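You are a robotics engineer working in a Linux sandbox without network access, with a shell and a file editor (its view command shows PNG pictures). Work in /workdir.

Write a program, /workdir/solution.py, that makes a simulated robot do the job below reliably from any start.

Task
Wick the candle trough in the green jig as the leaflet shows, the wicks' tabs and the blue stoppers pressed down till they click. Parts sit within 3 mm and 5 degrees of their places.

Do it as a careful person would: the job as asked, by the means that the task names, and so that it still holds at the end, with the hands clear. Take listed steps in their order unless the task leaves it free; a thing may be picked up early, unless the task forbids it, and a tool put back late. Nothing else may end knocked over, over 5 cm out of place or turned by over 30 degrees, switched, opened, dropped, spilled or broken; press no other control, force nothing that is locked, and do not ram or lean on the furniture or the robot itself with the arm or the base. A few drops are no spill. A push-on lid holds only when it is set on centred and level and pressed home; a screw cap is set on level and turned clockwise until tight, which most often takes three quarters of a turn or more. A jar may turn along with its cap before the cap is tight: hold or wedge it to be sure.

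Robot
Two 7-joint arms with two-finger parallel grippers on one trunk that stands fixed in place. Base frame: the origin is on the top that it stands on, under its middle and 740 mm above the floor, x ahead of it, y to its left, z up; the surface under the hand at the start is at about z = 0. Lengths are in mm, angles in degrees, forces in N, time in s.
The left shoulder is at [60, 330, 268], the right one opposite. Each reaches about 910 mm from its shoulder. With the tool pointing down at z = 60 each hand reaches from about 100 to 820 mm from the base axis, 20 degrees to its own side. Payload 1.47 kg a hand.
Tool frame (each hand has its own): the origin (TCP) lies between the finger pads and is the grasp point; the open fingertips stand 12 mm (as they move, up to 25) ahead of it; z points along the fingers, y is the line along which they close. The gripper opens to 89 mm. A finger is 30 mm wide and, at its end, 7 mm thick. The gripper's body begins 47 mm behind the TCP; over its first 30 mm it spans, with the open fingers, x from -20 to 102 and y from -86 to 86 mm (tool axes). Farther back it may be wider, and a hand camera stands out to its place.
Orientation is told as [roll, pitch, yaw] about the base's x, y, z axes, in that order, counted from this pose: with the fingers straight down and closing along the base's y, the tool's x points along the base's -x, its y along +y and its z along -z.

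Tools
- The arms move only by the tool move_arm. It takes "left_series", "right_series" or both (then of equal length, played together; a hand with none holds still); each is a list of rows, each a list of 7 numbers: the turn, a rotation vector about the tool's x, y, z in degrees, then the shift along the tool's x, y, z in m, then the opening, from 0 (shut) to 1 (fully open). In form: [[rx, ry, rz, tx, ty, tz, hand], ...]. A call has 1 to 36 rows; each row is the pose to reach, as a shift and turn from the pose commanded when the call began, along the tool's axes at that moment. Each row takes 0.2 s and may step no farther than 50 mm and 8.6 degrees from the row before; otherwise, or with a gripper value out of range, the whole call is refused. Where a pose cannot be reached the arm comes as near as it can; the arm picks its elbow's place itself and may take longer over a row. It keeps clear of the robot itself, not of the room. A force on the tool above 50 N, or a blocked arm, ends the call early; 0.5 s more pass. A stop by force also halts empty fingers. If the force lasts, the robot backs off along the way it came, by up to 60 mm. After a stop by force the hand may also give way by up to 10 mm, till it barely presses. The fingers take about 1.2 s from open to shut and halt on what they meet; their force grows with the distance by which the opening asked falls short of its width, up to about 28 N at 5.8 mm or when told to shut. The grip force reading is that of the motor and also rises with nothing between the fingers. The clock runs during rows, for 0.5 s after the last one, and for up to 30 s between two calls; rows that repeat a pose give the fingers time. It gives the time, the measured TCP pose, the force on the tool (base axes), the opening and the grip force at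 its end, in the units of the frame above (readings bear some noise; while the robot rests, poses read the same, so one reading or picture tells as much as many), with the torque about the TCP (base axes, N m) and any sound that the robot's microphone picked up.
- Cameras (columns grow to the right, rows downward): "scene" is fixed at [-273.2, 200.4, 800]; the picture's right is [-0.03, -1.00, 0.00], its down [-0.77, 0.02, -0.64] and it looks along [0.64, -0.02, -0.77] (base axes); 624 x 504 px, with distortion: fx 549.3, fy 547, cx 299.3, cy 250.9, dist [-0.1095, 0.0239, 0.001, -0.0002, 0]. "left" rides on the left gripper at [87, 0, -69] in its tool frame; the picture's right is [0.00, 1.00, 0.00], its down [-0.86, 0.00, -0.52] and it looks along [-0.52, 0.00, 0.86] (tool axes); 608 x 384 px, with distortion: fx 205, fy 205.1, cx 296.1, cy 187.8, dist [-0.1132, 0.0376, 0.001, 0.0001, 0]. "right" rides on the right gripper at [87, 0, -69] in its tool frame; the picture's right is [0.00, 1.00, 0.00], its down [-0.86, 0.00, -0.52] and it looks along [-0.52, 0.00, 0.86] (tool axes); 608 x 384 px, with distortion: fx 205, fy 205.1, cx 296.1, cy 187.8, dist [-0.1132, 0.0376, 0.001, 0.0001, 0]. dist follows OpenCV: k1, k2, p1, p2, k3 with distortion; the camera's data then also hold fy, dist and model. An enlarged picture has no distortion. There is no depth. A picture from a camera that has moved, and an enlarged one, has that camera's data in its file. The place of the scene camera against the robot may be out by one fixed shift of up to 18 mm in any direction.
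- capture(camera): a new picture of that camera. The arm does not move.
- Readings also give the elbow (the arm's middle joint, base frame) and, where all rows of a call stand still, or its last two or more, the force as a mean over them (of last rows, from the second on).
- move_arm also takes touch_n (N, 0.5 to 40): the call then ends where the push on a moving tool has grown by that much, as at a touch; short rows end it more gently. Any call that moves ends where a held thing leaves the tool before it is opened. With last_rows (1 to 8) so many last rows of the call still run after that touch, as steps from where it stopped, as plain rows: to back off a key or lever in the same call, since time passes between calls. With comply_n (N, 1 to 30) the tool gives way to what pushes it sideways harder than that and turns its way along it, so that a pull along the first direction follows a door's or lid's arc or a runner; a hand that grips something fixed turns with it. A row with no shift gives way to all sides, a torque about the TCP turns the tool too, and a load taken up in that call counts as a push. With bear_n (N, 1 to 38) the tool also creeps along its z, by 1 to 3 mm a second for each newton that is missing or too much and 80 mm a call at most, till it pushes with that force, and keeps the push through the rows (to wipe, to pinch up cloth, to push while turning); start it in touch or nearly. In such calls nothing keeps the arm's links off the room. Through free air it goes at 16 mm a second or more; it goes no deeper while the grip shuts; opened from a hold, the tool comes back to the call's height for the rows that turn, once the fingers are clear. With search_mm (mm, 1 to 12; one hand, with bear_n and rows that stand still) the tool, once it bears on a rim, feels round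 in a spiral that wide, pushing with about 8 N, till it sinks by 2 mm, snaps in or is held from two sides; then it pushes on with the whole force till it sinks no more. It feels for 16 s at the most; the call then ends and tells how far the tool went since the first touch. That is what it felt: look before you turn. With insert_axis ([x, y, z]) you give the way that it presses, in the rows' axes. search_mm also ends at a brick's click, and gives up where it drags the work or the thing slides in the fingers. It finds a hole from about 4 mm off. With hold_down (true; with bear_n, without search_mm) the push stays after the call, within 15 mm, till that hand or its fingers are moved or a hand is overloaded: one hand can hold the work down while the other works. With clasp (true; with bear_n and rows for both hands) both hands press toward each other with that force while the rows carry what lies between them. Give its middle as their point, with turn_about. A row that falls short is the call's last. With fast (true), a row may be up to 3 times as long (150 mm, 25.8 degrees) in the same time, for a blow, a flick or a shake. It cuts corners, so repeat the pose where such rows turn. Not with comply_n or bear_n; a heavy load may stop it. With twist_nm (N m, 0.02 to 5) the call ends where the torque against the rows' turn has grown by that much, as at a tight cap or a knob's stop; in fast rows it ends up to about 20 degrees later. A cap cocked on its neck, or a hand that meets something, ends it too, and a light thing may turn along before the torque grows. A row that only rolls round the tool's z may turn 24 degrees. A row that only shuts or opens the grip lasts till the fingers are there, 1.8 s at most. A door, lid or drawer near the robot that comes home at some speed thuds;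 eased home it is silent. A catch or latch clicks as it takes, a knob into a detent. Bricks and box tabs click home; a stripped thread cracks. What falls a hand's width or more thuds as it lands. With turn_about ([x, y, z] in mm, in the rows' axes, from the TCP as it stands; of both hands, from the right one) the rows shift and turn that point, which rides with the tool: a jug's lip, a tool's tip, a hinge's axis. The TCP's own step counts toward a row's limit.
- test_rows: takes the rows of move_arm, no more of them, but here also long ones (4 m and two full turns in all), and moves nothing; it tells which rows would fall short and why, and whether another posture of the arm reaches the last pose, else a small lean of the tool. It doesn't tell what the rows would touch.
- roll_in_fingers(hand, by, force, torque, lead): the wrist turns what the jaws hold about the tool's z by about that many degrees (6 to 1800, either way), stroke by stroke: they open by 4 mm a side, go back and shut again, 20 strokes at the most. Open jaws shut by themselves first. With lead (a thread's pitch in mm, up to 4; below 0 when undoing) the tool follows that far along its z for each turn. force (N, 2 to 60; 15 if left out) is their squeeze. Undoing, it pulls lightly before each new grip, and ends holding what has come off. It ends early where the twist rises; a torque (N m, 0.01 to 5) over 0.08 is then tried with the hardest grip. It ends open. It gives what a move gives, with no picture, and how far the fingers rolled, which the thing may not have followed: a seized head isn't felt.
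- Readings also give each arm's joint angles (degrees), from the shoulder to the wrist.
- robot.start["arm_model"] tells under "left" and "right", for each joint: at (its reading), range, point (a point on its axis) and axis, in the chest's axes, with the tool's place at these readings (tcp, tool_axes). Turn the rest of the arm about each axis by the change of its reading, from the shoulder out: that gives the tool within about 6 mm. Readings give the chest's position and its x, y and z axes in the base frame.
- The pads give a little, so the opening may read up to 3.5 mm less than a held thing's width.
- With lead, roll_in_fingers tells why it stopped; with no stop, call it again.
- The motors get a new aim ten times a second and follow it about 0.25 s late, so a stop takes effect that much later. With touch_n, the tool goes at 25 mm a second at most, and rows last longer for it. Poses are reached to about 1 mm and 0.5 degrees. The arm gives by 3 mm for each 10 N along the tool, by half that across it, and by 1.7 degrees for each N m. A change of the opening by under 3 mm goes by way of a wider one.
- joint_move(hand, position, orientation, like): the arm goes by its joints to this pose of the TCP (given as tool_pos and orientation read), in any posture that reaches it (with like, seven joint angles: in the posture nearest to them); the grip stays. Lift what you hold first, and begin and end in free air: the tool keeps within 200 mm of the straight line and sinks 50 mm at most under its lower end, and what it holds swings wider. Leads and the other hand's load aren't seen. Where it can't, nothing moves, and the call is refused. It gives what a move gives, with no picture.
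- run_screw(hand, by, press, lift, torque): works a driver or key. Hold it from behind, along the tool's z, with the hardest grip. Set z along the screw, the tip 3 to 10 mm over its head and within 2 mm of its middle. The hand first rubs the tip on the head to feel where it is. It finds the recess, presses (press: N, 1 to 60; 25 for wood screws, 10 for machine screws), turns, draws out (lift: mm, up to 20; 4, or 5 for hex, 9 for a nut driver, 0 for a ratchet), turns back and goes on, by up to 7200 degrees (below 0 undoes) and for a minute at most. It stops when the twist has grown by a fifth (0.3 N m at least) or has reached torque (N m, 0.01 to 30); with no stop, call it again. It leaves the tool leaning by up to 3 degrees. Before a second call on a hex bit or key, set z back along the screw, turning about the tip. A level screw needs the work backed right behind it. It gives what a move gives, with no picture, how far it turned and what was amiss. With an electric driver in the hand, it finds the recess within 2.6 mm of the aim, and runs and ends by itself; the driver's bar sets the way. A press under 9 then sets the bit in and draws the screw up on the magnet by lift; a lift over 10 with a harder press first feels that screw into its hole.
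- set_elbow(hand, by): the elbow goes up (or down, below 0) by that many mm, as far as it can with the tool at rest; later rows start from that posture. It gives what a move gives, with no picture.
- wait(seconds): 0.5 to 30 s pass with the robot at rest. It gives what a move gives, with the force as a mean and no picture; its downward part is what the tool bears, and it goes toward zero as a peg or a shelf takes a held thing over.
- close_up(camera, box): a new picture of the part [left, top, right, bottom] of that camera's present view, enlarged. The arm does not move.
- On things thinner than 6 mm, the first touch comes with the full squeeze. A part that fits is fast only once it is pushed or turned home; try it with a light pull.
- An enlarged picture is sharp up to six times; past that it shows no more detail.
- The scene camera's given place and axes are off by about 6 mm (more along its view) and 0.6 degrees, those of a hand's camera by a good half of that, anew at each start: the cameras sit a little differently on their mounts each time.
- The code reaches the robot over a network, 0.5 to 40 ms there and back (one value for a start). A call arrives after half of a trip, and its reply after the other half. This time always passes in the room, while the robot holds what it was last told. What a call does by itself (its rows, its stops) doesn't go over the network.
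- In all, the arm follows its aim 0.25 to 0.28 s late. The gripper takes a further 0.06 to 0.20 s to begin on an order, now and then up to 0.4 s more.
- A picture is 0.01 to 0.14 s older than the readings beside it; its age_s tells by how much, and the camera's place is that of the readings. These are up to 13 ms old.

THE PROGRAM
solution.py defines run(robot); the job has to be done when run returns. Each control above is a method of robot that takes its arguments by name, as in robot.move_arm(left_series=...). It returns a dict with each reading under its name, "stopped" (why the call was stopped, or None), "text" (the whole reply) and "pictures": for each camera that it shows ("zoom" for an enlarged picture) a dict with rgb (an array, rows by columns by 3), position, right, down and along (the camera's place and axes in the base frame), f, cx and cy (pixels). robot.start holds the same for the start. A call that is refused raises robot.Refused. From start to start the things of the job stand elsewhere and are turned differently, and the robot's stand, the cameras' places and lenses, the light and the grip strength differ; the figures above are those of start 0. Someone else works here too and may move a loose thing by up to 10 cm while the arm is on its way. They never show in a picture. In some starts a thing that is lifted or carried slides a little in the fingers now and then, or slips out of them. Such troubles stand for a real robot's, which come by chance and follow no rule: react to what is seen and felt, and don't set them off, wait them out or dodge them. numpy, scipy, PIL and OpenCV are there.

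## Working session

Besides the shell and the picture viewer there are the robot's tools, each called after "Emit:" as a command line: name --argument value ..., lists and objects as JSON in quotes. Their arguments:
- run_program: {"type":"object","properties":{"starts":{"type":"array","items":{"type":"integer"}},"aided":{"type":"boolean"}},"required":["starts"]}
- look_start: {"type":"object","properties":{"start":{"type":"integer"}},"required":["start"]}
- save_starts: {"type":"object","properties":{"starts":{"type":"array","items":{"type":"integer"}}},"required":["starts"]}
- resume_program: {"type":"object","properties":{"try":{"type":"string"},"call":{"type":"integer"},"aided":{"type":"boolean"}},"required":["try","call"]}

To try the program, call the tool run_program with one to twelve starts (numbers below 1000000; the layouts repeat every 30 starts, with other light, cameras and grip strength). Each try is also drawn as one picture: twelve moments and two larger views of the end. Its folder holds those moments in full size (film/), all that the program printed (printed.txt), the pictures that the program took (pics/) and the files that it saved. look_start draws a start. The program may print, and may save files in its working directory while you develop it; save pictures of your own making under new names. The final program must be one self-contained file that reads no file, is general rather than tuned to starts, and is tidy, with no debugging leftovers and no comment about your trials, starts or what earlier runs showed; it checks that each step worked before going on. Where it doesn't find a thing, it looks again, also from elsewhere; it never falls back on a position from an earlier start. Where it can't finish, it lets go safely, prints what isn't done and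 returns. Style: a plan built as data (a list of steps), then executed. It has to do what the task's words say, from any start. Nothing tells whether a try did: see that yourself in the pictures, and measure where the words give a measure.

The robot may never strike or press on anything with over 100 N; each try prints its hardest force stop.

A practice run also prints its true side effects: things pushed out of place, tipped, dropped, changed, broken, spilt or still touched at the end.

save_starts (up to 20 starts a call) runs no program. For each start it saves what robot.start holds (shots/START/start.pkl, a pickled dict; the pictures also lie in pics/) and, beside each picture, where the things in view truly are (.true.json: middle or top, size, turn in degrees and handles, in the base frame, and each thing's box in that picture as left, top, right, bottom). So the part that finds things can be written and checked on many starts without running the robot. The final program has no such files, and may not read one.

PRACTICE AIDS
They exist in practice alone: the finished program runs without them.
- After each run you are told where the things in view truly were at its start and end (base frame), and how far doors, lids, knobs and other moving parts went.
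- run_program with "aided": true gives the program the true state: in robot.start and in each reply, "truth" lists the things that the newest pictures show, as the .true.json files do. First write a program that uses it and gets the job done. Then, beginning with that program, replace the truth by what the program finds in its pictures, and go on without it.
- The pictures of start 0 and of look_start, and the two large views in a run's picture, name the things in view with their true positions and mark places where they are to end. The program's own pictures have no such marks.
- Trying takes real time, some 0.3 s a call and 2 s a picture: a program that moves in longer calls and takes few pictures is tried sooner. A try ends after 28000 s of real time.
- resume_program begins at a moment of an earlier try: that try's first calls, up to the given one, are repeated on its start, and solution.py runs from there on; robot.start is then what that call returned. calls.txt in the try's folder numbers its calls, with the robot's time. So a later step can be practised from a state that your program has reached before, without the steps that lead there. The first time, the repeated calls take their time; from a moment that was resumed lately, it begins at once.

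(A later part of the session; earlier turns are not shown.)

```bash
cd /workdir && sed -n 1,560p solution.py
```

```text
"""Wick the candle trough: trough into the jig, three wicks, centring bar, three stoppers.

Lengths are in mm and angles in degrees. A pose is a 4 x 4 matrix in the base frame.
"""
import itertools
import re
from collections import Counter, namedtuple

import cv2
import numpy as np
from scipy.sparse.csgraph import dijkstra
from scipy.spatial.distance import cdist
from scipy.spatial.transform import Rotation

# ---------------------------------------------------------------- geometry

UP = np.array([0.0, 0.0, 1.0])
FINGERS_DOWN = np.diag([-1.0, 1.0, -1.0, 1.0])
inv = np.linalg.inv
norm = np.linalg.norm


class Trouble(Exception):
    """A step did not go as planned; it may be worth another try."""


class Slipped(Trouble):
    """The held thing has left the fingers."""


class Hopeless(Exception):
    """The job can't be finished."""


def pose(shift=(0, 0, 0), turn=(0, 0, 0)):
    """The pose with this shift and this rotation vector."""
    matrix = np.eye(4)
    matrix[:3, :3] = Rotation.from_rotvec(turn, degrees=True).as_matrix()
    matrix[:3, 3] = shift
    return matrix


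def flat(x=0.0, y=0.0, z=0.0, yaw=0.0):
    return pose((x, y, z), (0, 0, yaw))


def raised(matrix, by):
    return flat(z=by) @ matrix


def moved(matrix, points):
    return np.asarray(points, float) @ matrix[:3, :3].T + matrix[:3, 3]


def turn_of(matrix):
    return Rotation.from_matrix(matrix[..., :3, :3]).as_rotvec(degrees=True)


def yaw_of(matrix):
    return np.degrees(np.arctan2(matrix[1, 0], matrix[0, 0]))


def lean_of(matrix):
    return np.degrees(np.arccos(np.clip(matrix[..., 2, 2], -1, 1)))


def tilt_of(tool):
    """How far the fingers are from pointing straight down."""
    return 180 - lean_of(tool)


def pointing(point, axis):
    """The pose at a point whose z is along an axis and whose y is level."""
    yaw, lean = np.degrees([np.arctan2(axis[1], axis[0]), np.arccos(axis[2] / norm(axis))])
    return flat(*point, yaw) @ pose(turn=(0, lean, 0))


def apart(a, b):
    return norm(a[:3, 3] - b[:3, 3])


def ramp(value, low, high):
    return np.clip((value - low) / (high - low), 0, 1)


def box(xs, ys, zs):
    """The corners of a box."""
    return np.array(list(itertools.product(xs, ys, zs)), float)


def ring(radius, z, x=0.0):
    angle = np.linspace(0, 2 * np.pi, 48, endpoint=False)
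    return np.column_stack([x + radius * np.cos(angle), radius * np.sin(angle), np.full(48, z)])


# ---------------------------------------------------------------- pictures

FAR = 3000.0
WOOD_CHROMA = np.array([0.35, -0.36])  # log(red / green), log(blue / green) of the bench top


class Eye:
    """What has been learnt about one hand's camera: its colour cast and how it sits."""

    def __init__(self):
        self.cast, self.fix, self.calibrated = np.zeros(2, "f4"), np.eye(4), False

    def tune(self, views):
        """Takes the colour cast from the bench top, which is the warmest colour just ahead of the robot's foot."""
        points = np.array([ring(radius, 0, 200) for radius in range(10, 300, 4)])
        ahead = np.vstack([sample(view.rgb, view.project(points)[0]) for view in views])
        ahead, chroma = (chroma_of(rgb[rgb.max(2) > 50]) for rgb in (ahead, np.vstack([view.rgb for view in views])))
        wood = ahead[np.argsort(ahead @ (1, -1))[int(0.8 * len(ahead))]]
        for _ in range(8):
            wood = chroma[(norm(chroma - wood, axis=1) < 0.25) & ((chroma - wood) @ (1, -1) > -0.26)].mean(0)
        self.cast = (wood - WOOD_CHROMA).astype("f4")
        for view in views:
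            view.classify()


def chroma_of(rgb):
    level = np.log(rgb.astype("f4") + 6)
    return level[..., ::2] - level[..., 1:2]


class View:
    """One picture; mount is where its camera is said to be, robot_parts are convex parts that may be in the way."""

    def __init__(self, picture, eye, mount, robot_parts=()):
        self.eye, self.mount, self.robot_parts = eye, mount, robot_parts
        self.rgb = cv2.GaussianBlur(picture["rgb"].astype("f4"), (0, 0), 0.7)
        self.size = np.array(self.rgb.shape[1::-1])
        self.focal = np.array([picture["f"], picture.get("fy", picture["f"])])
        self.middle = np.array([picture["cx"], picture["cy"]]) - 0.5
        self.dist = picture.get("dist", np.zeros(5))
        self.classify()

    def classify(self):
        """Notes how much each pixel looks like each material, from 0 to 1."""
        u, v = np.moveaxis(chroma_of(self.rgb) - self.eye.cast, 2, 0)
        warm, level = ramp(u - v, 0.25, 0.45), self.rgb[..., 1]
        wood = warm * ramp(u + 0.65 * v, -0.02, 0.04) * ramp(-v, 0.1, 0.2)
        light = level / (np.median(level[wood > 0.5]) if (wood > 0.5).mean() > 0.02 else 110.0)
        self.colours = {
            None: np.ones_like(u),
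            "wood": wood,
            "bench": wood * ramp(u - v, 0.45, 0.55),
            "tan": ramp(u - v, 0.2, 0.28) * ramp(-u - 0.65 * v, -0.02, 0.02) * ramp(u, 0.0, 0.05)
            * ramp(light, 0.7, 1.0),
            "green": ramp(-u, 0.05, 0.25) * ramp(-v, -0.02, 0.08),
            "purple": ramp(u, 0.0, 0.12) * ramp(v, 0.05, 0.25),
            "blue": ramp(-u, 0.02, 0.2) * ramp(v, 0.1, 0.3),
            "pale": ramp(-np.hypot(u, v), -0.22, -0.1) * ramp(light, 0.8, 1.2),
            "wall": ramp(-np.hypot(u, v), -0.22, -0.1) * ramp(v - u, -0.12, -0.06),
            "dark": ramp(-light, -0.9, -0.5),
        }

    @property
    def camera(self):
        return self.mount @ self.eye.fix

    def project(self, points, camera=None):
        """Pixels and depths of points."""
        local = moved(inv(self.camera if camera is None else camera), points)
        depth = local[..., 2]
        x, y = np.moveaxis(local[..., :2], -1, 0) / np.maximum(depth, 1.0)
        k1, k2, p1, p2, k3 = self.dist
        r2 = np.minimum(x * x + y * y, 3.5)
        gain = 1 + r2 * (k1 + r2 * (k2 + r2 * k3))
        bent = np.stack([x * gain + 2 * p1 * x * y + p2 * (r2 + 2 * x * x),
                         y * gain + 2 * p2 * x * y + p1 * (r2 + 2 * y * y)], -1)
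        return np.clip(bent * self.focal + self.middle, -3e4, 3e4), depth

    def cover(self, parts):
        """For each pixel, how near the nearest of these convex parts comes that takes it up; FAR if none does."""
        nearest = np.full(self.rgb.shape[:2], FAR, "f4")
        ranges = [norm(part - self.camera[:3, 3], axis=1).min() for part in parts]
        for index in np.argsort(ranges)[::-1]:
            pixels, depth = self.project(parts[index])
            if (depth > 5).sum() > 2:
                hull = cv2.convexHull((pixels[depth > 5] * 8).round().astype("i4"))
                cv2.fillConvexPoly(nearest, hull, float(ranges[index]), shift=3)
        return nearest

    def sight(self, hiding):
        """How far each pixel sees, past the robot and these other parts."""
        return self.cover([*self.robot_parts, *hiding])


def sample(image, pixels, beyond=0.0):
    """The image's values at an array (rows, columns, 2) of pixels."""
    return cv2.remap(image, pixels.astype("f4"), None, cv2.INTER_LINEAR, borderValue=(beyond,) * 3)


# ---------------------------------------------------------------- rough search on the bench

CELL = 4.0
GRID = np.stack(np.meshgrid(np.arange(-600, 1150, CELL), np.arange(-1000, 1000, CELL), indexing="ij"), -1)


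def slab(colour, length, width, heights, gap):
    """Patches that describe a block of one colour with bare wood around it."""
    body = [(0, 0, length - 6, width - 6)]
    rim = [(0, side * (width / 2 + gap), length, 12) for side in (-1, 1)]
    ends = [(side * (length / 2 + gap), 0, 12, width) for side in (-1, 1)]
    inside = [(colour, z, 0.6 / len(heights), body) for z in heights]
    return inside + [(colour, heights[-1], -0.25, rim), (colour, heights[-1], -0.15, ends)]


# Patches are (colour, height, weight, rectangles as x, y, length, width); a negative weight asks for wood.
PATTERNS = {
    "jig": slab("green", 259, 89, (0, 12), 30),
    "trough": slab("purple", 180, 56, (0, 44), 30),
    "bar": slab("pale", 230, 22, (20,), 16),
    "holder": slab("tan", 140, 44, (14,), 16),
    "leaflet": [("pale", 12, 0.25, [(0, -88, 410, 8)]), ("pale", 130, 0.15, [(0, -24, 410, 8)]),
                ("green", 52, 0.3, [(-22, -68, 120, 16), (130, -68, 125, 16)]), ("pale", 0, -0.3, [(0, -110, 410, 12)]),
                ("pale", 0, -0.2, [(-232, -76, 28, 20), (232, -76, 28, 20)])],
}


class Survey:
    """Several pictures laid onto the bench, to search for things by their colour and size."""

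    def __init__(self, views, hiding=()):
        self.views, self.planes = views, {}
        self.open = [view.sight(hiding) == FAR for view in views]

    def votes(self, colour, z):
        """How many pictures show this colour at each cell of the plane at height z."""
        if z not in self.planes:
            points = np.dstack([GRID, np.full(GRID.shape[:2], z)])
            self.planes[z] = [np.where(depth[..., None] > 20, pixels, -9).astype("f4")
                              for pixels, depth in (view.project(points) for view in self.views)]
        return sum(sample(view.colours[colour] * free, pixels)
                   for view, free, pixels in zip(self.views, self.open, self.planes[z]))

    def evidence(self, colour, z):
        """From 1 where all pictures show the colour to -1 where all show bare wood."""
        yes, no = self.votes(colour, z), self.votes("wood", z)
        return (yes - no) / (yes + no + 0.3)

    def bench(self):
        """The pose and the half sizes of the bench top that the robot stands on."""
        wood = cv2.morphologyEx((self.votes("bench", 0) > 0.6).astype("u1"), cv2.MORPH_OPEN, np.ones((5, 5), "u1"))
        _, labels = cv2.connectedComponents(cv2.dilate(wood, np.ones((15, 15), "u1")))
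        near = labels[(norm(GRID - (250, 0), axis=2) < 450) & (wood > 0)]
        if not near.size:
            raise Trouble("the bench is not in view")
        middle, size, yaw = cv2.minAreaRect(GRID[(labels == np.bincount(near).argmax()) & (wood > 0)].astype("f4"))
        return flat(*middle, yaw=yaw), np.array(size) / 2 + CELL

    def find(self, patches, allowed, count=1, turns=180):
        """The best places of a pattern, each as (score, pose)."""
        maps = [self.evidence(colour, z).astype("f4") for colour, z, _, _ in patches]
        middle = np.argwhere(allowed).mean(0)
        side = int(2 * norm(np.argwhere(allowed) - middle, axis=1).max()) + 130
        best, best_yaw = np.full(allowed.shape, -1.0), np.zeros(allowed.shape)
        for yaw in np.arange(0, turns, 4.0):
            warp = cv2.getRotationMatrix2D(middle[::-1], -yaw, 1)
            warp[:, 2] += side / 2 - middle[::-1]
            score = np.zeros((side, side), "f4")
            for evidence, (_, _, weight, shapes) in zip(maps, patches):
                turned = cv2.warpAffine(evidence, warp, (side, side))
                for x, y, length, width in shapes:
                    mean = cv2.blur(turned, (int(width / CELL) | 1, int(length / CELL) | 1))
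                    score += weight / len(shapes) * np.roll(mean, (-round(x / CELL), -round(y / CELL)), (0, 1))
            score = cv2.warpAffine(score, warp, allowed.shape[::-1], flags=cv2.INTER_LINEAR | cv2.WARP_INVERSE_MAP)
            best_yaw[score > best] = yaw
            best = np.maximum(best, score)
        best[~allowed] = -1
        found = []
        for _ in range(count):
            cell = np.unravel_index(best.argmax(), best.shape)
            found.append((best[cell], flat(*GRID[cell], yaw=best_yaw[cell])))
            best[within(found[-1][1], (110, 35))] = -1
        return found


def within(place, half):
    """The cells of the grid that lie in a rectangle."""
    return (abs((GRID - place[:2, 3]) @ place[:2, :2]) < half).all(2)


# ---------------------------------------------------------------- fine fit of outlines

def rounded(length, width, radius, z):
    """The outline of a rectangle with round corners."""
    arc = ring(radius, z)[1::2]
    return arc + np.sign(arc) * (length / 2 - radius, width / 2 - radius, 0)


def turned_part(*profile, x=0.0):
    """The hull of a round part, from pairs of radius and height."""
    return np.vstack([ring(radius, z, x) for radius, z in profile])


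SEATS = (-55, 0, 55)  # where the rings, the wicks and the bar's holes lie along the jig
SLOTS = (-45, 0, 45)  # where the parts stand along their holders
PLATE_TOP, RING_FLOOR, POCKET_FLOOR, BAR_TOP, WICK_LENGTH = 12.0, 17.0, 58.0, 66.0, 90.0
WICK_TOP = RING_FLOOR + WICK_LENGTH
POSTS = [box((side * 92, side * 125.5), (-24, 24), (12, 68)) for side in (-1, 1)]
GUIDES = [box((a * 52, a * 72), (b * 28.5, b * 40), (12, 22)) for a in (-1, 1) for b in (-1, 1)]
EARS = [box((side * 128, side * 152), (-14, 14), (0, 9)) for side in (-1, 1)]
TROUGH_SHELL = [box((-90, 90), (-28, 28), (0, 5)), *(box((-90, 90), (y, y + 4), (0, 46)) for y in (-28, 24)),
                *(box((x, x + 4), (-28, 28), (0, 46)) for x in (-90, 86))]
TAB, STEM = turned_part((9.55, 0), (9.55, 1)), turned_part((1.25, 9), (1.25, WICK_LENGTH))
STOPPER = turned_part((7.5, 0), (7.5, 12), (6.5, 13))
SPIGOT = turned_part((3.2, -5), (3.8, 0))

# A shape is a list of layers (colour, convex parts, parts that hide them), with its origin in the middle of its foot.
# The colour None stands for any edge, a leading minus for a hole in that colour.
SHAPES = {
    "jig": [("green", [box((-129.5, 129.5), (-44.5, 44.5), (0, 11.7)), *POSTS], GUIDES + EARS)],
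    "trough": [("purple", [np.vstack([rounded(178, 54, 7, 0), rounded(180, 56, 8, 1.5),
                                      rounded(180, 56, 8, 44.5), rounded(178, 54, 7, 46)])], [])],
    "bar": [("pale", [box((-115, 115), (-11, 11), (0, 8))], []), ("-pale", [ring(4.3, 7.5, x) for x in SEATS], [])],
    "wick": [(None, [TAB], [STEM]), ("bright", [STEM], [])],
    "tip": [(None, [turned_part((1.25, -9), (1.25, 0))], [turned_part((1.25, -30), (1.25, -8))]),
            ("bright", [ring(1.25, 0)], [])],
    "stopper": [("blue", [STOPPER, SPIGOT], [])],
    "wick holder": [("tan", [box((-70, 70), (-24, 24), (0, 14))], [])],
    "pockets": [("-tan", [ring(10.2, 14, x) for x in SLOTS], [])],
    "stopper holder": [("tan", [box((-70, 70), (-20, 20), (0, 14))], [])],
    "leaflet": [("pale", [np.vstack([box((-210, 210), (-96, 96), (0,)), box((-210, 210), (52,), (265,))])], [])],
}


def bodies(name, place):
    """The convex parts of a thing where it stands."""
    return [moved(place, part) for part in SHAPES[name][0][1] + SHAPES[name][0][2]]


def outline(view, place, layer, sight):
    """Points on the visible outline of a layer, in its own frame, with their outward normals in the picture."""
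    colour, parts, blockers = layer
    points, ahead = [], []
    for part in parts:
        local = moved(inv(view.camera) @ place, part)
        rays = (local[:, :2] / np.maximum(local[:, 2:], 5)).astype("f4")
        corners = part[cv2.convexHull(rays, returnPoints=False)[:, 0]]
        steps = np.roll(corners, -1, 0) - corners
        lengths = norm(steps, axis=1)
        marks = np.linspace(0, lengths.sum(), 602)[1:-1]
        edge = np.searchsorted(np.cumsum(lengths), marks)
        tangents = steps[edge] / lengths[edge, None]
        points.append(corners[edge] + (marks - np.cumsum(lengths)[edge] + lengths[edge])[:, None] * tangents)
        ahead.append(points[-1] + lengths.sum() / 601 * tangents)
    points = np.vstack(points)
    pixels, depth = view.project(moved(place, points))
    steps = view.project(moved(place, np.vstack(ahead)))[0] - pixels
    lengths = norm(steps, axis=1) + 1e-9
    normals = steps[:, ::-1] * (1, -1) / lengths[:, None]
    ranges = norm(moved(place, points) - view.camera[:3, 3], axis=1)
    free = depth > 5
    for side in (-3, 3):
        free &= sample(sight, (pixels + side * normals)[None])[0] > ranges
    if len(parts + blockers) > 1:
        own = view.cover([moved(place, part) for part in parts + blockers])
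        free &= sample(own, (pixels + 3 * normals)[None])[0] > 0.8 * FAR
    run = np.cumsum(lengths * free)
    keep = np.diff(run // np.clip(run[-1] / 200, 2, 7), prepend=0) > 0
    return points[keep], normals[keep] * (-1 if colour and colour[0] == "-" else 1)


def edge_strength(view, colour, pixels, normals):
    """How much the picture looks like a layer's edge at pixels (n, k, 2) with normals (n, 2), from 0 to 1."""
    normals = normals[:, None]
    inner, outer = (sample(view.rgb, pixels + by * normals) for by in (-0.8, 0.8))
    change = inner[..., 2] - outer[..., 2] if colour == "bright" else abs(inner - outer).mean(2)
    contrast = np.maximum(change, 0) / (inner.mean(2) + outer.mean(2) + 40)
    strength = contrast / (contrast + 0.04) * (np.minimum(inner.max(2), outer.max(2)) > 0)
    if colour in (None, "bright"):
        return strength
    inner, outer, beyond = (sample(view.colours[colour.lstrip("-")], pixels + by * normals) for by in (-2.5, 2.5, 6))
    return strength * ramp(inner - np.maximum(outer, beyond * (colour[0] != "-")), -0.05, 0.6)


def find_edges(view, place, shape, sight, reach, jointly):
    """Outline points, their normals, the pixels of the edges found within reach (mm) and the strength of those."""
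    layers = [(layer[0], *outline(view, place, layer, sight)) for layer in shape]
    layers = [(colour, points, normals, view.project(moved(place, points))[0])
              for colour, points, normals in layers if len(points)]
    if not layers:
        return np.zeros((0, 3)), np.zeros((0, 2)), np.zeros((0, 2)), np.zeros(0)
    points, normals, pixels = (np.vstack([layer[i] for layer in layers]) for i in (1, 2, 3))
    span = max(2.5, reach * view.focal[0] / np.median(view.project(moved(place, points))[1]))
    if jointly:
        steps = np.linspace(-span, span, min(61, int(span * 1.3) | 1))
        shifts = np.dstack(np.meshgrid(steps, steps)).reshape(1, -1, 2)
        total = sum(edge_strength(view, colour, at[:, None] + shifts, out).sum(0) for colour, _, out, at in layers)
        best = (total * (1 - 0.1 * norm(shifts[0], axis=1) / span)).argmax()
        return points, normals, pixels + shifts[0, best], np.full(len(points), 0.5)
    steps = np.arange(-span, span + 0.1, 0.25 if span < 12 else 0.5)
    strength = np.vstack([edge_strength(view, colour, at[:, None] + steps[:, None] * out[:, None], out)
                          for colour, _, out, at in layers])
    peak = (strength * (1 - 0.25 * abs(steps) / span)).argmax(1)
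    height = strength[np.arange(len(peak)), peak]
    mass = np.maximum(strength - 0.75 * height[:, None], 0) * (abs(steps - steps[peak, None]) < 2) + 1e-9
    offset = mass @ steps / mass.sum(1)
    return points, normals, pixels + offset[:, None] * normals, height


FLAT = (20, 20, 0, 0, 0, 10)  # how far a thing that lies flat may be from a guess: shifts, then turns
ROUND = (20, 20, 0, 0, 0, 0)
CAMERA_PLAY = (4, 4, 5, 0.5, 0.5, 0.5)
BLOOM = 0.15  # how much larger or smaller than it is a thing may look


def fit(shape, guess, views, play=FLAT, reach=12.0, hiding=(), pivot=None, calibrate=False):
    """The pose at which a shape's outline matches the views, and the share of the outline that was seen to match.

    play is about the axes of pivot. With calibrate, how the views' camera sits is fitted as well.
    """
    pivot = guess if pivot is None else pivot
    spread = np.r_[play, CAMERA_PLAY if calibrate else np.zeros(6), BLOOM]
    free = np.nonzero(spread)[0]
    sights = [view.sight(hiding) for view in views]

    def unpack(values):
        values = values * spread
        return pivot @ pose(values[:3], values[3:6]) @ inv(pivot) @ guess, pose(values[6:9], values[9:12])

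    def misfit(values):
        place, fix = unpack(values)
        errors = []
        for view, (points, normals, found, _) in zip(views, edges):
            pixels, depth = view.project(moved(place, points), view.mount @ fix if calibrate else None)
            errors.append(((pixels - found) * normals).sum(1) + values[12] * BLOOM * view.focal[0] / depth)
        return np.concatenate(errors)

    values = np.zeros(13)
    for stage, span in enumerate([reach, *(s for s in (8, 5, 3, 2) if s < reach), 1.2, 0.8, 0.6]):
        estimate = unpack(values)[0]
        edges = [find_edges(view, estimate, shape, sight, span, stage == 0) for view, sight in zip(views, sights)]
        strength = np.concatenate([edge[3] for edge in edges])
        if len(strength) < 12:
            return guess, 0.0
        for _ in range(4):
            errors = misfit(values)
            slopes = np.column_stack([(misfit(values + 1e-3 * np.eye(13)[i]) - errors) / 1e-3 for i in free])
            scale = max(0.7, 1.5 * np.median(abs(errors[strength >= min(0.15, strength.max())])))
            weights = ramp(strength, 0.08, 0.45) / (1 + (errors / scale) ** 2) / (3 * scale ** 2)
            values[free] -= np.linalg.solve(slopes.T @ (weights[:, None] * slopes) + np.eye(len(free)),
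                                            slopes.T @ (weights * errors) + values[free])
        if calibrate:
            views[0].eye.fix = unpack(values)[1]
    return unpack(values)[0], float(np.mean((strength > 0.2) & (abs(misfit(values)) < 1.5)))


def ends_match(view, place, layer):
    """The share of a long part's visible ends at which its colour stops; its sides would match further along too."""
    points, normals = outline(view, place, layer, view.sight(()))
    ends = abs(points[:, 0]) > layer[1][0][:, 0].max() - 2
    if not ends.any():
        return 1.0
    pixels, depth = view.project(moved(place, points[ends]))
    steps = 7 * view.focal[0] / depth[:, None] * normals[ends]
    inner, outer = sample(view.colours[layer[0]], np.array([pixels - steps, pixels + steps]), 0.5)
    return ((inner - outer > 0.25).sum() + 2) / (ends.sum() + 2)


# ---------------------------------------------------------------- kinematics and free space

Space = namedtuple("Space", "large small")  # solids to keep well away from, and solids that the fingers work among


def solid(place, half, radius=0.0):
    """An obstacle: a box with these half sizes, padded by radius."""
    return inv(place).astype("f4"), np.array(half, "f4"), radius


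def distance(solids, points):
    """How far points are from the nearest solid."""
    least = np.full(points.shape[:-1], 1e3, "f4")
    for to_local, half, radius in solids:
        x, y, z = (abs(points @ to_local[i, :3] + to_local[i, 3]) - half[i] for i in range(3))
        outside = np.sqrt(np.maximum(x, 0) ** 2 + np.maximum(y, 0) ** 2 + np.maximum(z, 0) ** 2)
        least = np.minimum(least, outside + np.minimum(np.maximum(np.maximum(x, y), z), 0) - radius)
    return least


BENCH = solid(flat(z=-500), (3000, 3000, 500))

# The robot's fixed parts: the mast with its foot, plate and head, and the feet of the arms.
STAND = [solid(flat(z=10), (0, 0, 22), 50), solid(flat(z=60), (0, 0, 10), 40), solid(flat(-2, 0, 101), (77, 23, 7), 3),
         solid(flat(-79, 0, 98), (25, 12, 0), 7), solid(flat(-79, 0, 98), (12, 25, 0), 7),
         solid(pose((-92, 0, 490), (0, -13.7, 0)), (0, 0, 390), 21), solid(flat(-170, 0, 930), (60, 100, 60), 40),
         solid(flat(60, 330), (0, 0, 150), 58), solid(flat(60, -330), (0, 0, 150), 58)]

# Balls that fill the links of an upright arm: link, ahead of its foot, towards the mast, height, radius.
LINK_BALLS = np.array([
    (1, 0, 0, 210, 52), (1, 0, 0, 268, 54), (1, 0, 60, 268, 56),
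    (2, 0, 72, 285, 54), (2, 0, 72, 345, 54), (2, 0, 35, 385, 54), (2, 0, 0, 400, 52), (2, 0, 0, 450, 50),
    (3, 12, 25, 500, 50), (3, 12, -25, 500, 50), (3, 52, 55, 561, 50), (3, 52, 0, 561, 48), (3, 52, -55, 561, 50),
    (4, 20, 45, 620, 48), (4, 20, -45, 620, 48), (4, -15, 20, 670, 48), (4, -15, -20, 670, 48), (4, -25, 0, 730, 46),
    (5, -25, 0, 780, 44), (5, -25, 35, 840, 40), (5, -25, -35, 840, 40), (5, -25, 40, 900, 42), (5, -25, -40, 900, 42),
    (6, -65, 0, 903, 44), (6, -101, 0, 903, 44), (6, -101, 0, 945, 43), (6, -101, 0, 985, 42)], float)


def fingertip(opening):
    """How far the fingertips stand ahead of the tool point."""
    return np.sqrt(55 ** 2 - (opening / 2 - 8.7) ** 2) - 30


def finger_parts(opening):
    """The convex parts of the gripper that its own camera sees, in the tool frame."""
    tip, gap = fingertip(opening), opening / 2
    parts = [box((-28, 28), (-52, 52), (-47, -75))]
    for side in (-1, 1):
        parts += [box((-15.5, 15.5), (side * gap, side * (gap + 7.5)), (tip + 0.5, tip - 40)),
                  box((-15.5, 15.5), (side * (gap + 5), side * (gap + 15)), (tip - 10, tip - 45)),
                  box((-19, 19), (side * (gap + 4), side * (60 + 0.6 * gap)), (tip - 33, -75))]
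    return parts


def hand_balls(opening):
    """Balls (x, y, z, radius in the tool frame) that fill the gripper and its camera."""
    tip, gap = fingertip(opening), opening / 2
    balls = [(0, 0, -72, 29), (0, 0, -100, 33), (-40, 0, -88, 22), (-40, 0, -108, 22),
             (94, 0, -84, 22), (52, 0, -114, 11), (70, 0, -102, 11)]
    for side in (-1, 1):
        balls += [(0, side * 25, -72, 29), (0, side * 22, -100, 33), (0, side * 14, -128, 39), (0, side * 16, -162, 39),
                  (0, side * (gap + 16), tip - 45, 16), (0, side * (44 + 0.6 * gap), tip - 72, 17)]
        balls += [(x, side * (gap + 6), tip - back, 7) for x in (-8, 8) for back in (7, 22)]
    return np.array(balls, float)


class Chain:
    """One arm's kinematics and rough shape."""

    def __init__(self, start, side):
        model, chest = start["arm_model"][side], np.array(start["chest position"], float)
        self.home, self.limits = np.array(model["at"], float), np.array(model["range"], float)
        self.points = np.array(model["point"], float) + chest
        self.axes = np.array(model["axis"], float) / norm(model["axis"], axis=1, keepdims=True)
        self.cross = np.cross(np.eye(3), self.axes[:, None])
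        self.tool = pose(np.array(model["tcp"]) + chest)
        self.tool[:3, :3] = Rotation.from_matrix(np.array(model["tool_axes"]).T).as_matrix()
        self.foot = self.points[0] * (1, 1, 0)
        self.link = LINK_BALLS[:, 0].astype(int)
        upright = LINK_BALLS[:, 1:4] * (1, -np.sign(self.foot[1]), 1) + self.foot
        back = inv(self.links(np.zeros((1, 7)))[0, self.link])
        self.centres = np.einsum("kij,kj->ki", back[:, :3, :3], upright) + back[:, :3, 3]
        self.random = np.random.default_rng(0)

    def links(self, joints):
        """How each link has moved from its home posture; joints is (n, 7)."""
        angle = np.radians(joints - self.home)[..., None, None]
        step = np.tile(np.eye(4), (len(joints), 7, 1, 1))
        step[..., :3, :3] += np.sin(angle) * self.cross + (1 - np.cos(angle)) * (self.cross @ self.cross)
        step[..., :3, 3] = self.points - np.einsum("nkij,kj->nki", step[..., :3, :3], self.points)
        links = [np.tile(np.eye(4), (len(joints), 1, 1))]
        for joint in range(7):
            links.append(links[-1] @ step[:, joint])
        return np.stack(links, 1)

    def forward(self, joints):
        return self.links(np.atleast_2d(joints))[:, 7] @ self.tool
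```

```bash
cd /workdir && sed -n 560,1100p solution.py
```

```text
    def solve(self, goals, joints, rounds=20):
        """Joint angles near the given ones for tool poses, and whether they reach them."""
        joints = np.array(joints, float)
        for _ in range(rounds):
            links = self.links(joints)
            tool = links[:, 7] @ self.tool
            axes = np.einsum("nkij,kj->nki", links[:, :7, :3, :3], self.axes)
            points = np.einsum("nkij,kj->nki", links[:, :7, :3, :3], self.points) + links[:, :7, :3, 3]
            turn = goals[..., :3, :3] @ tool[:, :3, :3].transpose(0, 2, 1)
            spin = (turn - turn.transpose(0, 2, 1))[:, (2, 0, 1), (1, 2, 0)] / 2
            angle = np.arctan2(norm(spin, axis=1), (np.trace(turn, axis1=1, axis2=2) - 1) / 2)
            error = np.hstack([(goals[..., :3, 3] - tool[:, :3, 3]) / 300,
                               spin * (angle / (norm(spin, axis=1) + 1e-12))[:, None]])
            slopes = np.concatenate([np.cross(axes, tool[:, None, :3, 3] - points) / 300, axes], 2)
            normal = slopes.transpose(0, 2, 1) @ slopes + 1e-3 * np.eye(6)
            change = np.degrees(slopes @ np.linalg.solve(normal, error[..., None]))[..., 0]
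            joints += change / np.maximum(1, abs(change).max(1, keepdims=True) / 35)
        return joints, norm(error, axis=1) < 2e-3

    def slack(self, joints):
        return np.minimum(joints - self.limits[:, 0], self.limits[:, 1] - joints)

    def balls(self, joints, hand):
        """The centres and radii of the balls of the links, then of the hand."""
        links = self.links(np.atleast_2d(joints))
        own, tool = links[:, self.link], links[:, 7] @ self.tool
        arm = np.einsum("nkij,kj->nki", own[..., :3, :3], self.centres) + own[..., :3, 3]
        tip = hand[:, :3] @ tool[:, :3, :3].transpose(0, 2, 1) + tool[:, None, :3, 3]
        return np.hstack([arm, tip]).astype("f4"), np.r_[LINK_BALLS[:, 4], hand[:, 3]].astype("f4")

    def room(self, joints, hand, space):
        """How near the arm comes to large things and to itself (n), and each of its balls to small things (n, k)."""
        centres, radii = self.balls(joints, hand)
        link = np.r_[self.link, np.full(len(hand), 7)]
        large = distance(space.large, centres) - radii
        large[:, link == 1] = 1e3
        large[:, link > 2] = np.minimum(large, distance(STAND, centres) - radii)[:, link > 2]
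        a, b = np.nonzero((link[:, None] >= link + 3) & (link[:, None] >= 5))
        own = norm(centres[:, a] - centres[:, b], axis=2) - radii[a] - radii[b]
        return np.minimum(large.min(1), own.min(1)), distance(space.small, centres[:, link > 3]) - radii[link > 3]

    def clearance(self, joints, hand, space):
        large, small = self.room(joints, hand, space)
        return np.minimum(large, small.min(1))

    def postures(self, tracks, hand, space, now):
        """For tracks (n, k) of tool poses, the cost and the joint angles (n, k, 7) of the best posture for each."""
        swings = np.array([-75, -35, 0, 35, 75])
        goals = np.repeat(tracks, len(swings), 0)
        wrist = goals[:, 0, :3, 3] - 246 * goals[:, 0, :3, 2] - self.foot
        bearing = np.degrees(np.arctan2(wrist[:, 1], wrist[:, 0])) * self.axes[0, 2]
        swing = np.tile(swings, len(tracks))
        joints = np.tile([0.0, -15, 0, 115, 0, 80, 0], (len(goals), 1))
        joints[:, 0], joints[:, 2] = bearing + swing, -swing
        joints, good = self.solve(goals[:, 0], joints, 25)
        path = [(joints + 180) % 360 - 180]
        for k in range(1, tracks.shape[1]):
            joints, reached = self.solve(goals[:, k], path[-1], 6)
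            path.append(joints)
            good &= reached
        path = np.stack(path, 1)
        slack = self.slack(path).min(1)
        good &= slack.min(1) > 4
        cost = np.where(good, 0.0, np.inf)
        if good.any():
            large, small = self.room(path[good].reshape(-1, 7), hand, space)
            large, small = large.reshape(good.sum(), -1).min(1), small.reshape(good.sum(), path.shape[1], -1).min(1)
            cost[good] = np.where((large > 4) & (small.min(1) > -2), 0.04 * np.maximum(0, 40 - large) ** 2, np.inf)
            cost[good] += 0.2 * np.maximum(0, 10 - small).sum(1)
        cost += (np.maximum(0, 20 - slack).sum(1) + np.maximum(0, 20 - abs(path[:, :, 5])).max(1)
                 + abs(path[:, 0, [2, 4]]) @ (0.06, 0.04))
        if now is not None:
            cost += 0.04 * abs(path[:, 0] - now).sum(1)
        cost = cost.reshape(len(tracks), -1)
        return cost.min(1), path.reshape(cost.shape + path.shape[1:])[np.arange(len(cost)), cost.argmin(1)]

    def passes(self, start, goal, hand, space, need, most_tilt):
        """Whether the joints can go straight from start to goal with that clearance and tilt of the hand."""
        line = np.linspace(start, goal, 2 + int(abs(goal - start)[:6].max() / 2 + abs(goal - start)[6] / 8))
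        return tilt_of(self.forward(line)).max() <= most_tilt and self.clearance(line, hand, space).min() >= need

    def route(self, start, goal, hand, space, most_tilt):
        """Postures from start to goal between which the joints can go straight."""
        ends = np.array([start, goal])
        need = min(15, self.clearance(ends, hand, space).min() - 2)
        lifted = [self.solve(raised(self.forward(ends), by), ends, 10)[0] for by in (30, 70, 130, 220)]
        share = self.random.random((600, 1))
        spread = self.random.normal(size=(600, 7)) * self.random.choice([8, 20, 40], (600, 1))
        between = np.vstack([*lifted, start + share * (goal - start) + spread])
        between = between[(self.slack(between).min(1) > 4) & (tilt_of(self.forward(between)) < most_tilt - 15)]
        nodes = np.vstack([ends, between[self.clearance(between, hand, space) > need + 5][:200]])
        places = self.forward(nodes)[:, :3, 3]
        weights = norm(nodes[:, None] - nodes, axis=2) + 0.4 * norm(places[:, None] - places, axis=2) + 10
        checked = set()
        for _ in range(900):
            lengths, before = dijkstra(weights, indices=1, return_predecessors=True)
            if np.isinf(lengths[0]):
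                break
            path = [0]
            while path[-1] != 1:
                path.append(before[path[-1]])
            for a, b in zip(path, path[1:]):
                if (a, b) not in checked and not self.passes(nodes[a], nodes[b], hand, space, need, most_tilt):
                    weights[a, b] = weights[b, a] = np.inf
                    if min(a, b) > 1:  # so that the search moves on to other postures
                        weights[[a, b]] += 50
                        weights[:, [a, b]] += 50
                    break
                checked.add((a, b))
            else:
                return nodes[path]
        raise Trouble("no free way for the arm")


# ---------------------------------------------------------------- one hand

FULL_OPENING = 89.0
BALL = np.vstack([ring(np.cos(a), np.sin(a))[::4] for a in np.radians([-70, -35, 0, 35, 70])])


def row(change, opening):
    return [*turn_of(change).tolist(), *(change[:3, 3] / 1000).tolist(), opening / FULL_OPENING]


class Hand:
    """Moves one arm, keeps track of its commanded pose and takes its pictures."""

    def __init__(self, cell, side):
        self.cell, self.robot, self.side = cell, cell.robot, side
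        self.chain = Chain(self.robot.start, side)
        self.note(self.robot.start)
        self.aim, self.opening, self.load = self.tool, FULL_OPENING, None
        picture = self.robot.start["pictures"][side]
        axes = Rotation.from_matrix(np.transpose([picture[key] for key in ("right", "down", "along")]))
        camera = pose(picture["position"], axes.as_rotvec(degrees=True))
        self.eye, self.mount = Eye(), inv(self.tool) @ camera
        self.lens = View(picture, self.eye, camera)

    def note(self, reply):
        turn = Rotation.from_euler("xyz", reply[self.side + "_orientation"], degrees=True).as_rotvec(degrees=True)
        self.tool = pose(reply[self.side + "_tool_pos"], turn) @ FINGERS_DOWN
        self.joints = np.array(reply[self.side + "_joint angles"], float)
        self.width, self.force = reply[self.side + "_gripper_width"], np.array(reply[self.side + "_force"])

    def call(self, control, **arguments):
        """Runs one of the robot's controls and says why it stopped, if it did."""
        before = self.tool
        try:
            reply = control(**arguments)
        except self.robot.Refused as refusal:
            raise Trouble(f"a move of the {self.side} arm was refused: {refusal}") from None
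        for hand in self.cell.hands:
            hand.note(reply)
        self.cell.sounds += re.findall("snap|pop", "".join(re.findall("^heard.*", reply["text"], re.MULTILINE)))
        stopped = reply["stopped"] or ""
        if self.load and ("left the tool" in stopped or self.width < self.load.kind.width / 2 - 0.2):
            self.aim, halfway = self.tool, flat(*(before - self.tool)[:3, 3] / 2) @ self.tool
            self.load.place, self.load.state = halfway @ self.load.in_hand, "lost"
            name, self.load = self.load.name, None
            raise Slipped(f"the {name} left the fingers")
        if stopped and not re.search("as was asked|left the tool", stopped):
            self.aim = self.tool
            self.cell.knocks += 1
            if self.cell.knocks == 3:
                raise Hopeless("the arms keep meeting something unseen")
        return stopped

    def rows(self, goal, step):
        """Rows along the straight way to goal that ease into it."""
        change = inv(self.aim) @ goal
        length = max(norm(change[:3, 3]), 4 * norm(turn_of(change)), 1e-6)
        left, stride = [0.0], min(1.0, step)
        while left[-1] + stride < length:
            left.append(left[-1] + stride)
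            stride = min(2 * stride, step)
        shares = 1 - np.array(left[::-1]) / length
        return [row(pose(share * change[:3, 3], share * turn_of(change)), self.opening) for share in shares]

    def glide(self, goal, step=25.0, touch=None, give=False):
        """Goes straight to goal by up to step mm a row; true if a push of touch N ended that early."""
        start = self.aim
        step = max(step, max(apart(start, goal), 4 * norm(turn_of(inv(start) @ goal))) / 30)
        options = {"touch_n": touch} if touch else {}
        stopped = self.call(self.robot.move_arm, **{self.side + "_series": self.rows(goal, step)}, **options)
        if stopped and "as was asked" in stopped:
            way, change = goal[:3, 3] - start[:3, 3], inv(start) @ goal
            share = np.clip((self.tool - start)[:3, 3] @ way / max(way @ way, 1e-6), 0, 1)
            self.aim = start @ pose(share * change[:3, 3], share * turn_of(change))
            return True
        if stopped or apart(self.tool, goal) > (12 if touch or give else 6):
            self.aim = self.tool
            raise Trouble(f"the {self.side} hand did not get where it was sent ({stopped or 'out of reach'})")
        self.aim = goal
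        return False

    def settle(self, goal):
        """Nudges the hand till it reads as right over goal, since the joints stick and slip by a millimetre."""
        for count in range(8):
            error = (goal - self.tool)[:2, 3]
            if norm(error) < 0.35:
                return
            lead = np.clip((self.aim - goal)[:2, 3] + 0.6 * error, -1, 1)
            self.glide(flat(*lead, 0.3 * (count % 2)) @ goal, 2, give=True)

    def rise(self, height, step=25.0):
        """Goes straight up to that height, unless it is there already."""
        if height > self.aim[2, 3]:
            self.glide(raised(self.aim, height - self.aim[2, 3]), step)

    def can_glide(self, *goals):
        """Whether the arm, as it stands, can go straight through these poses."""
        rows = [row(inv(self.aim) @ goal, self.opening) for goal in goals]
        return "fall short" not in " ".join(self.robot.test_rows(**{self.side + "_series": rows}))

    def grip(self, opening):
        self.opening = opening
        self.call(self.robot.move_arm, **{self.side + "_series": [row(np.eye(4), opening)]})

    def balls(self):
        """The balls of the hand and of what it holds."""
        balls = hand_balls(self.width)
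        if self.load:
            own = np.array(self.load.kind.balls, float)
            balls = np.vstack([balls, np.column_stack([moved(self.load.in_hand, own[:, :3]), own[:, 3]])])
        return balls

    def travel(self, joints):
        """Goes to a posture along a free way, in short hops so that the robot keeps to that way."""
        route = self.chain.route(self.joints, joints, self.balls(), self.cell.space(self), 85 if self.load else 150)
        for start, end in zip(route, route[1:]):
            hops = 1 + int(max(abs(end - start)[:6].max() / 40, abs(end - start)[6] / 120))
            for posture in np.linspace(start, end, hops + 1)[1:]:
                goal = self.chain.forward(posture)[0]
                angles = Rotation.from_matrix((goal @ FINGERS_DOWN)[:3, :3]).as_euler("xyz", degrees=True)
                stopped = self.call(self.robot.joint_move, hand=self.side, position=goal[:3, 3].tolist(),
                                    orientation=angles.tolist(), like=posture.tolist())
                self.aim = self.tool if stopped else goal
                if stopped:
                    raise Trouble(f"the {self.side} arm was stopped: {stopped}")

    def reach(self, tracks, extra=0.0, balls=None):
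        """Goes to the start of the best of some tracks and returns its index."""
        balls = hand_balls(self.opening) if balls is None else balls
        cost, joints = self.chain.postures(np.array(tracks), balls, self.cell.space(self), self.joints)
        cost, reason = cost + extra, f"the {self.side} hand can't get there"
        for index in np.argsort(cost)[:5]:
            if np.isinf(cost[index]):
                break
            try:
                self.travel(joints[index, 0])
            except Slipped:
                raise
            except Trouble as trouble:
                reason = str(trouble)
                continue
            if len(tracks[index]) == 1 or self.can_glide(*tracks[index][1:]):
                return index
        raise Trouble(reason)

    def look(self, points=None):
        """A picture from where the hand is: enlarged round some points, or the whole view."""
        self.call(self.robot.wait, seconds=1.0)
        low, high = np.zeros(2), self.lens.size
        if points is not None:
            pixels = self.lens.project(points, self.tool @ self.mount @ self.eye.fix)[0]
            size = np.clip(np.ptp(pixels, axis=0) + 12, self.lens.size / 6, self.lens.size)
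            low = np.clip((pixels.min(0) + pixels.max(0) - size) / 2, 0, self.lens.size - size)
            high = low + size
        if ((high - low) / self.lens.size).max() > 0.6:
            picture = self.robot.capture(camera=self.side)["pictures"][self.side]
        else:
            box_ = [int(value) for value in (*low, *high)]
            picture = self.robot.close_up(camera=self.side, box=box_)["pictures"]["zoom"]
        return View(picture, self.eye, self.tool @ self.mount, self.robot_parts())

    def robot_parts(self):
        """The convex parts of the robot that may show in this hand's picture."""
        parts = [moved(self.tool, part) for part in finger_parts(self.width)]
        for to_local, half, radius in STAND:
            points = moved(inv(to_local), (box(*zip(-half, half))[:, None] + radius * BALL).reshape(-1, 3))
            parts.append(np.maximum(points, (-FAR, -FAR, 0)))
        for hand in self.cell.hands:
            centres, radii = hand.chain.balls(hand.joints, hand_balls(hand.width))
            count = 13 if hand is self else len(radii)
            parts += [centre + radius * BALL for centre, radius in zip(centres[0, :count], radii)]
        return parts


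# ---------------------------------------------------------------- the things and where they are

# width: between the fingers; opening: to take it; release: to let it go; floor: height of the fingertips over its foot;
# turns: in how many steps it may be turned; spots: x, y at which it may be taken when it stands; pinches: where on its
# axis it may be taken when it has fallen over; balls: x, y, z, radius that fill it.
Kind = namedtuple("Kind", "width height opening release floor turns spots pinches balls")
KINDS = {
    "trough": Kind(56, 46, 84, 70, 14, 2, [(0, 0)], (), [(x, 0, 23, 34) for x in (-66, -33, 0, 33, 66)]),
    "wick": Kind(2.5, WICK_LENGTH, 24, 16, 66, 12, [(0, 0)], (20, 35, 50, 65, 80),
                 [(0, 0, 4, 10), (0, 0, 30, 4), (0, 0, 55, 4)]),
    "bar": Kind(22, 8, 46, 30, -4, 2, [(x, 0) for x in (0, -35, 35, -70, 70)], (),
                [(x, 0, 4, 12) for x in np.linspace(-105, 105, 13)]),
    "stopper": Kind(15, 13, 27, 24, 2, 12, [(0, 0)], (5,), [(0, 0, 4, 10)]),
}
BY_ONE_WALL = KINDS["trough"]._replace(width=4, opening=22, release=16, floor=20, spots=[(0, -26), (0, 26)])


class Thing:
    """state is "loose", "fallen", "held", "lost" or "seated"; home is where it was last taken from."""

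    def __init__(self, name, place, holder=None):
        self.name, self.place, self.home, self.holder = name, place, place, holder
        self.kind, self.shape, self.long = KINDS.get(name), SHAPES[name], name in ("trough", "bar")
        self.state, self.mishaps = "loose", 0
        self.in_hand = self.play = self.step = None

    def bodies(self):
        return bodies(self.name, self.place)

    def solids(self):
        parts = TROUGH_SHELL if self.name == "trough" else self.shape[0][1] + self.shape[0][2]
        return [solid(self.place @ pose((part.min(0) + part.max(0)) / 2), np.ptp(part, axis=0) / 2) for part in parts]

    def surroundings(self, margin):
        """The corners of a box round it."""
        points = np.vstack(self.shape[0][1] + self.shape[0][2])
        return moved(self.place, box(*zip(points.min(0) - (margin, margin, 0), points.max(0) + (margin, margin, 0))))


class Cell:
    """The robot's hands and what is known of the bench."""

    def __init__(self, robot):
        self.robot, self.things, self.walls, self.sounds, self.knocks = robot, [], [], [], 0
        self.hands = [Hand(self, side) for side in ("left", "right")]
        self.active, self.bench, self.half, self.bare = self.hands[0], None, None, None

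    def all(self, name, *states):
        return [thing for thing in self.things if thing.name == name and (not states or thing.state in states)]

    def one(self, name):
        return self.all(name)[0]

    def other(self, hand):
        return self.hands[hand is self.hands[0]]

    def shift(self, thing, place):
        """Notes a thing's new place; what stands in it goes along."""
        place = max((place, place @ flat(yaw=180)), key=lambda each: each[:3, 0] @ thing.place[:3, 0])
        for each in self.things:
            if each.holder is thing:
                each.place = place @ inv(thing.place) @ each.place
        thing.place = place

    def space(self, hand, alone=False):
        """The obstacles for a hand; if alone, the other arm is taken to have stepped aside as far as it can."""
        face, other = self.one("leaflet").place @ pose((0, -96, 0), (61, 0, 0)), self.other(hand)
        large = [*self.walls, solid(face @ flat(0, 152, -85), (215, 152, 85), 10)]
        if alone:
            large.append(solid(pose(other.chain.foot), (0, 0, 400), 75))
        else:
            centres, radii = other.chain.balls(other.joints, hand_balls(other.width))
            large += [solid(pose(centre), (0, 0, 0), radius + 12) for centre, radius in zip(centres[0], radii)
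                      if radius > 15]
        return Space(large, self.solids())

    def solids(self, but=None):
        """The bench, then the low things that rest on it."""
        things = [thing for thing in self.things if thing.state not in ("held", "lost") and thing.name != "leaflet"]
        return [BENCH] + [part for thing in things if thing is not but for part in thing.solids()]

    def hiding(self, *names):
        """The parts of those things that may hide another."""
        return [part for name in names for thing in self.all(name, "loose", "seated") for part in thing.bodies()]

    def sweep(self, shift, turn):
        """Shifts and turns both hands about their wrists; returns a picture from each."""
        wrist = flat(z=-246)
        steps = [wrist @ pose(k * np.array(shift), k * np.array(turn)) @ inv(wrist) for k in np.arange(1, 13) / 12]
        rows = [row(step, FULL_OPENING) for step in steps]
        self.hands[0].call(self.robot.move_arm, left_series=rows, right_series=rows)
        views = [hand.look() for hand in self.hands]
        for hand in self.hands:
            hand.aim = hand.tool
        return views

    def survey(self):
        """Raises both hands, tips their cameras towards the robot, rolls them if need be, and finds all roughly."""
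        views = self.sweep((0, 0, -60), (0, 0, 0))
        for turn in ((0, 45, 0), (0, 0, 45), (0, 0, -90)):
            views += self.sweep((0, 0, 0), turn)
            for hand in self.hands:
                hand.eye.tune([view for view in views if view.eye is hand.eye])
            if self.map_bench(Survey(views)):
                break
        else:
            raise Hopeless("the bench and the leaflet on it can't be made out")
        survey = Survey(views, self.hiding("leaflet"))
        self.bare = (survey.votes("wood", 0) > 0.6 * survey.votes(None, 0) + 0.1) & self.bench_top(0)
        for name in ("jig", "trough", "bar"):
            place = survey.find(PATTERNS[name], self.bench_top(20))[0][1]
            self.things.append(Thing(name, raised(place, 12 if name == "bar" else 0)))
        places = [place for _, place in survey.find(PATTERNS["holder"], self.bench_top(20), 2)]
        blue = survey.votes("blue", 22)
        places.sort(key=lambda place: blue[within(place, (65, 20))].sum())
        for name, height, place in zip(("wick", "stopper"), (6, 14), places):
            holder = Thing(name + " holder", place)
            self.things += [holder] + [Thing(name, place @ flat(x, 0, height), holder) for x in SLOTS]

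    def map_bench(self, survey):
        """Finds the bench top, the leaflet and the walls at the bench's sides; false if the leaflet isn't seen."""
        self.bench, self.half = survey.bench()
        place = survey.find(PATTERNS["leaflet"], self.bench_top(70), turns=360)[0][1]
        place, match = fit(SHAPES["leaflet"], place, survey.views, (10, 10, 0, 0, 0, 3), 14)
        if match < 0.22:
            return False
        self.things.append(Thing("leaflet", place))
        wall, seen = survey.votes("wall", 0), survey.votes(None, 0)
        for turn, (ahead, across) in zip((0, 90, 180, 270), (self.half, self.half[::-1]) * 2):
            edge = self.bench @ flat(yaw=turn) @ flat(ahead)
            strip = within(edge @ flat(110), (80, across))
            if wall[strip].sum() >= 0.55 * seen[strip].sum():
                self.walls.append(solid(edge @ flat(500), (500, 3000, 3000)))
        return True

    def bench_top(self, margin):
        return within(self.bench, self.half - margin)

    def open_spots(self, near):
        """A few places on bare wood: well away from walls and things, ahead of the robot and not far from a point."""
        space = self.space(self.active, True)
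        free = cv2.distanceTransform(self.bare.astype("u1"), cv2.DIST_L2, 3)[::5, ::5] * CELL
        points = np.dstack([GRID[::5, ::5], np.zeros(free.shape)])
        free = np.minimum(free, distance(space.small[1:], points))
        score = 4 * np.minimum(free, 70) + np.minimum(distance(space.large + STAND, points + 100 * UP), 200)
        score += np.minimum(points[..., 0], 220) - 0.3 * norm(points - near, axis=2)
        score[free < 25] = -np.inf
        spots = []
        while len(spots) < 4 and np.isfinite(score.max()):
            spots.append(points[np.unravel_index(score.argmax(), score.shape)])
            score[norm(points - spots[-1], axis=2) < 120] = -np.inf
        return spots

    def use(self, hand, postures=()):
        """Makes a hand the working one: the other arm steps aside for the bench and for these postures."""
        self.active = hand
        self.park(self.other(hand), postures)
        if not hand.eye.calibrated and self.one("jig").state != "lost":
            self.calibrate(hand)

    def park(self, hand, postures):
        """Draws an arm up and away from the work and from where the other arm is going, unless it is well away."""
        chain, balls = hand.chain, hand.balls()
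        choices = chain.random.uniform((-165, -60, -20, 35, 0, 40, 0), (165, 20, 20, 140, 0, 110, 0), (800, 7))
        choices = np.vstack([hand.joints, choices + hand.joints * np.eye(7)[6]])
        centres, radii = chain.balls(choices, balls)
        centres, radii = centres[:, radii > 20], radii[radii > 20]

        def crowding(points, sizes, wanted):
            gaps = (cdist(centres.reshape(-1, 3), points) - sizes).min(1).reshape(len(choices), -1) - radii
            return (np.maximum(0, 1 - gaps / wanted) ** 2).sum(1)

        work = [thing.place[:3, 3] + z * UP for thing in self.things for z in (150, 300, 450)
                if thing.name == "jig" or thing.kind and thing.state != "seated"]
        cost = 20 * crowding(work, 0, 300)
        if len(postures):
            theirs, sizes = self.other(hand).chain.balls(np.array(postures), balls)
            cost += 150 * crowding(theirs[:, sizes > 20].reshape(-1, 3), np.tile(sizes[sizes > 20], len(theirs)), 130)
        free = chain.clearance(choices, balls, self.space(hand))
        cost += 3 * np.maximum(0, 50 - free) + 0.15 * norm((centres - chain.foot)[..., :2], axis=2).max(1)
        cost += 0.1 * abs(choices - hand.joints).sum(1) + 0.05 * centres[..., 2].max(1)
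        cost[1:] += np.where(free[1:] > 15, 25, np.inf)
        for index in np.argsort(cost)[:8]:
            try:
                return hand.travel(choices[index]) if index else None
            except Trouble:
                continue

    def in_sight(self, hand, tools, point):
        """Whether the hand's camera, at these tool poses, would see a point past the mast and the leaflet."""
        cameras = (np.array(tools) @ hand.mount)[:, None, :3, 3]
        rays = point + np.linspace(0.15, 1, 20)[:, None] * (cameras - point)
        return distance(STAND + self.space(hand, True).large, rays).min(1) > 6

    def visit(self, hand, point, away, yaws, tilts):
        """Brings the camera to where it sees a point from that far away, clear of the fingers; false if it can't."""
        seen = hand.mount[:3, 3] + away * np.array([-0.26, 0, 0.966])
        tools = [flat(*point, yaw) @ pose(turn=(0, tilt, 0)) @ FINGERS_DOWN @ pose(-seen)
                 for yaw in yaws for tilt in tilts]
        tracks = [[tool] for tool, free in zip(tools, self.in_sight(hand, tools, point)) if free]
        try:
            return bool(tracks) and hand.reach(tracks) >= 0
        except Trouble:
            return False

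    def calibrate(self, hand):
        """Views the jig from all round, which tells both where it is and how the camera sits."""
        jig, views = self.one("jig"), []
        hand.grip(FULL_OPENING)
        for count, yaw in enumerate(yaw_of(hand.aim @ FINGERS_DOWN) + np.arange(0, 360, 60)):
            away, tilts = (280, (15, 25)) if count % 2 else (205, (0, -10))
            point, near = jig.place[:3, 3] + 20 * UP, yaw + np.array([0, -20, 20])
            if self.visit(hand, point, away, near, tilts) or self.visit(hand, point, away + 60, near, (0, 20, 40)):
                views.append(hand.look(jig.surroundings(10)))
        hiding = self.hiding("trough", "bar", "leaflet")
        place, match = fit(jig.shape, jig.place, views, reach=16, hiding=hiding, calibrate=True) if views else (0, 0)
        if len(views) < 3 or match < 0.5:
            hand.eye.fix = np.eye(4)
            jig.state = "loose" if self.other(hand).eye.calibrated else "lost"
            raise Trouble(f"the {hand.side} camera can't make out the jig")
        jig.place, hand.eye.calibrated = place, True


# ---------------------------------------------------------------- taking a part

TILTS = (0, -15, 15, -30, 30)
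LIFT = 115.0  # a part is taken from this far above
CLEAR = 128.0  # the height of a part's foot at which it passes over the wicks
STEADY = (2, 0.7, 0.15, 0.2, 0.3, 0.2)  # how well a held part's pose is known: along the pads, across them, up
UNSTEADY = (1, 0.7, 1, 0.5, 2, 0.5)  # the same for one that had fallen over
SLIDING = (0.6, 0.7, 6, 0.3, 3, 0.3)  # and how it may sink and swing between the pads

Hold = namedtuple("Hold", "cost kind spot tool")  # tool: the tool's pose in the part's own frame


def side_on(thing, tool):
    """Whether the camera would see a stopper from so low, once that is upright, that it can't judge depth."""
    return thing.name == "stopper" and tool[2, 0] < -0.3


def standing_holds(thing):
    """The ways to hold a part that stands; a tilted finger takes it nearer to its corner."""
    for kind in [KINDS[thing.name]] + [BY_ONE_WALL] * (thing.name == "trough"):
        for tilt, (x, y) in itertools.product((*TILTS, 42), kind.spots):
            side = 1 if tilt >= 0 else -1
            corner = flat(x + side * 15 * (1 - abs(tilt) / 45) ** 1.5, y, max(kind.floor, 2 - thing.place[2, 3]))
            tool = corner @ pose(turn=(0, tilt, 0)) @ FINGERS_DOWN @ flat(side * 15, 0, -fingertip(kind.width))
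            cost = 3 * abs(x) + 5 * abs(y) + 100 * (tilt not in TILTS)
            yield Hold(cost + 40 * side_on(thing, tool), kind, (x, y), tool)


def fallen_holds(thing, solids):
```

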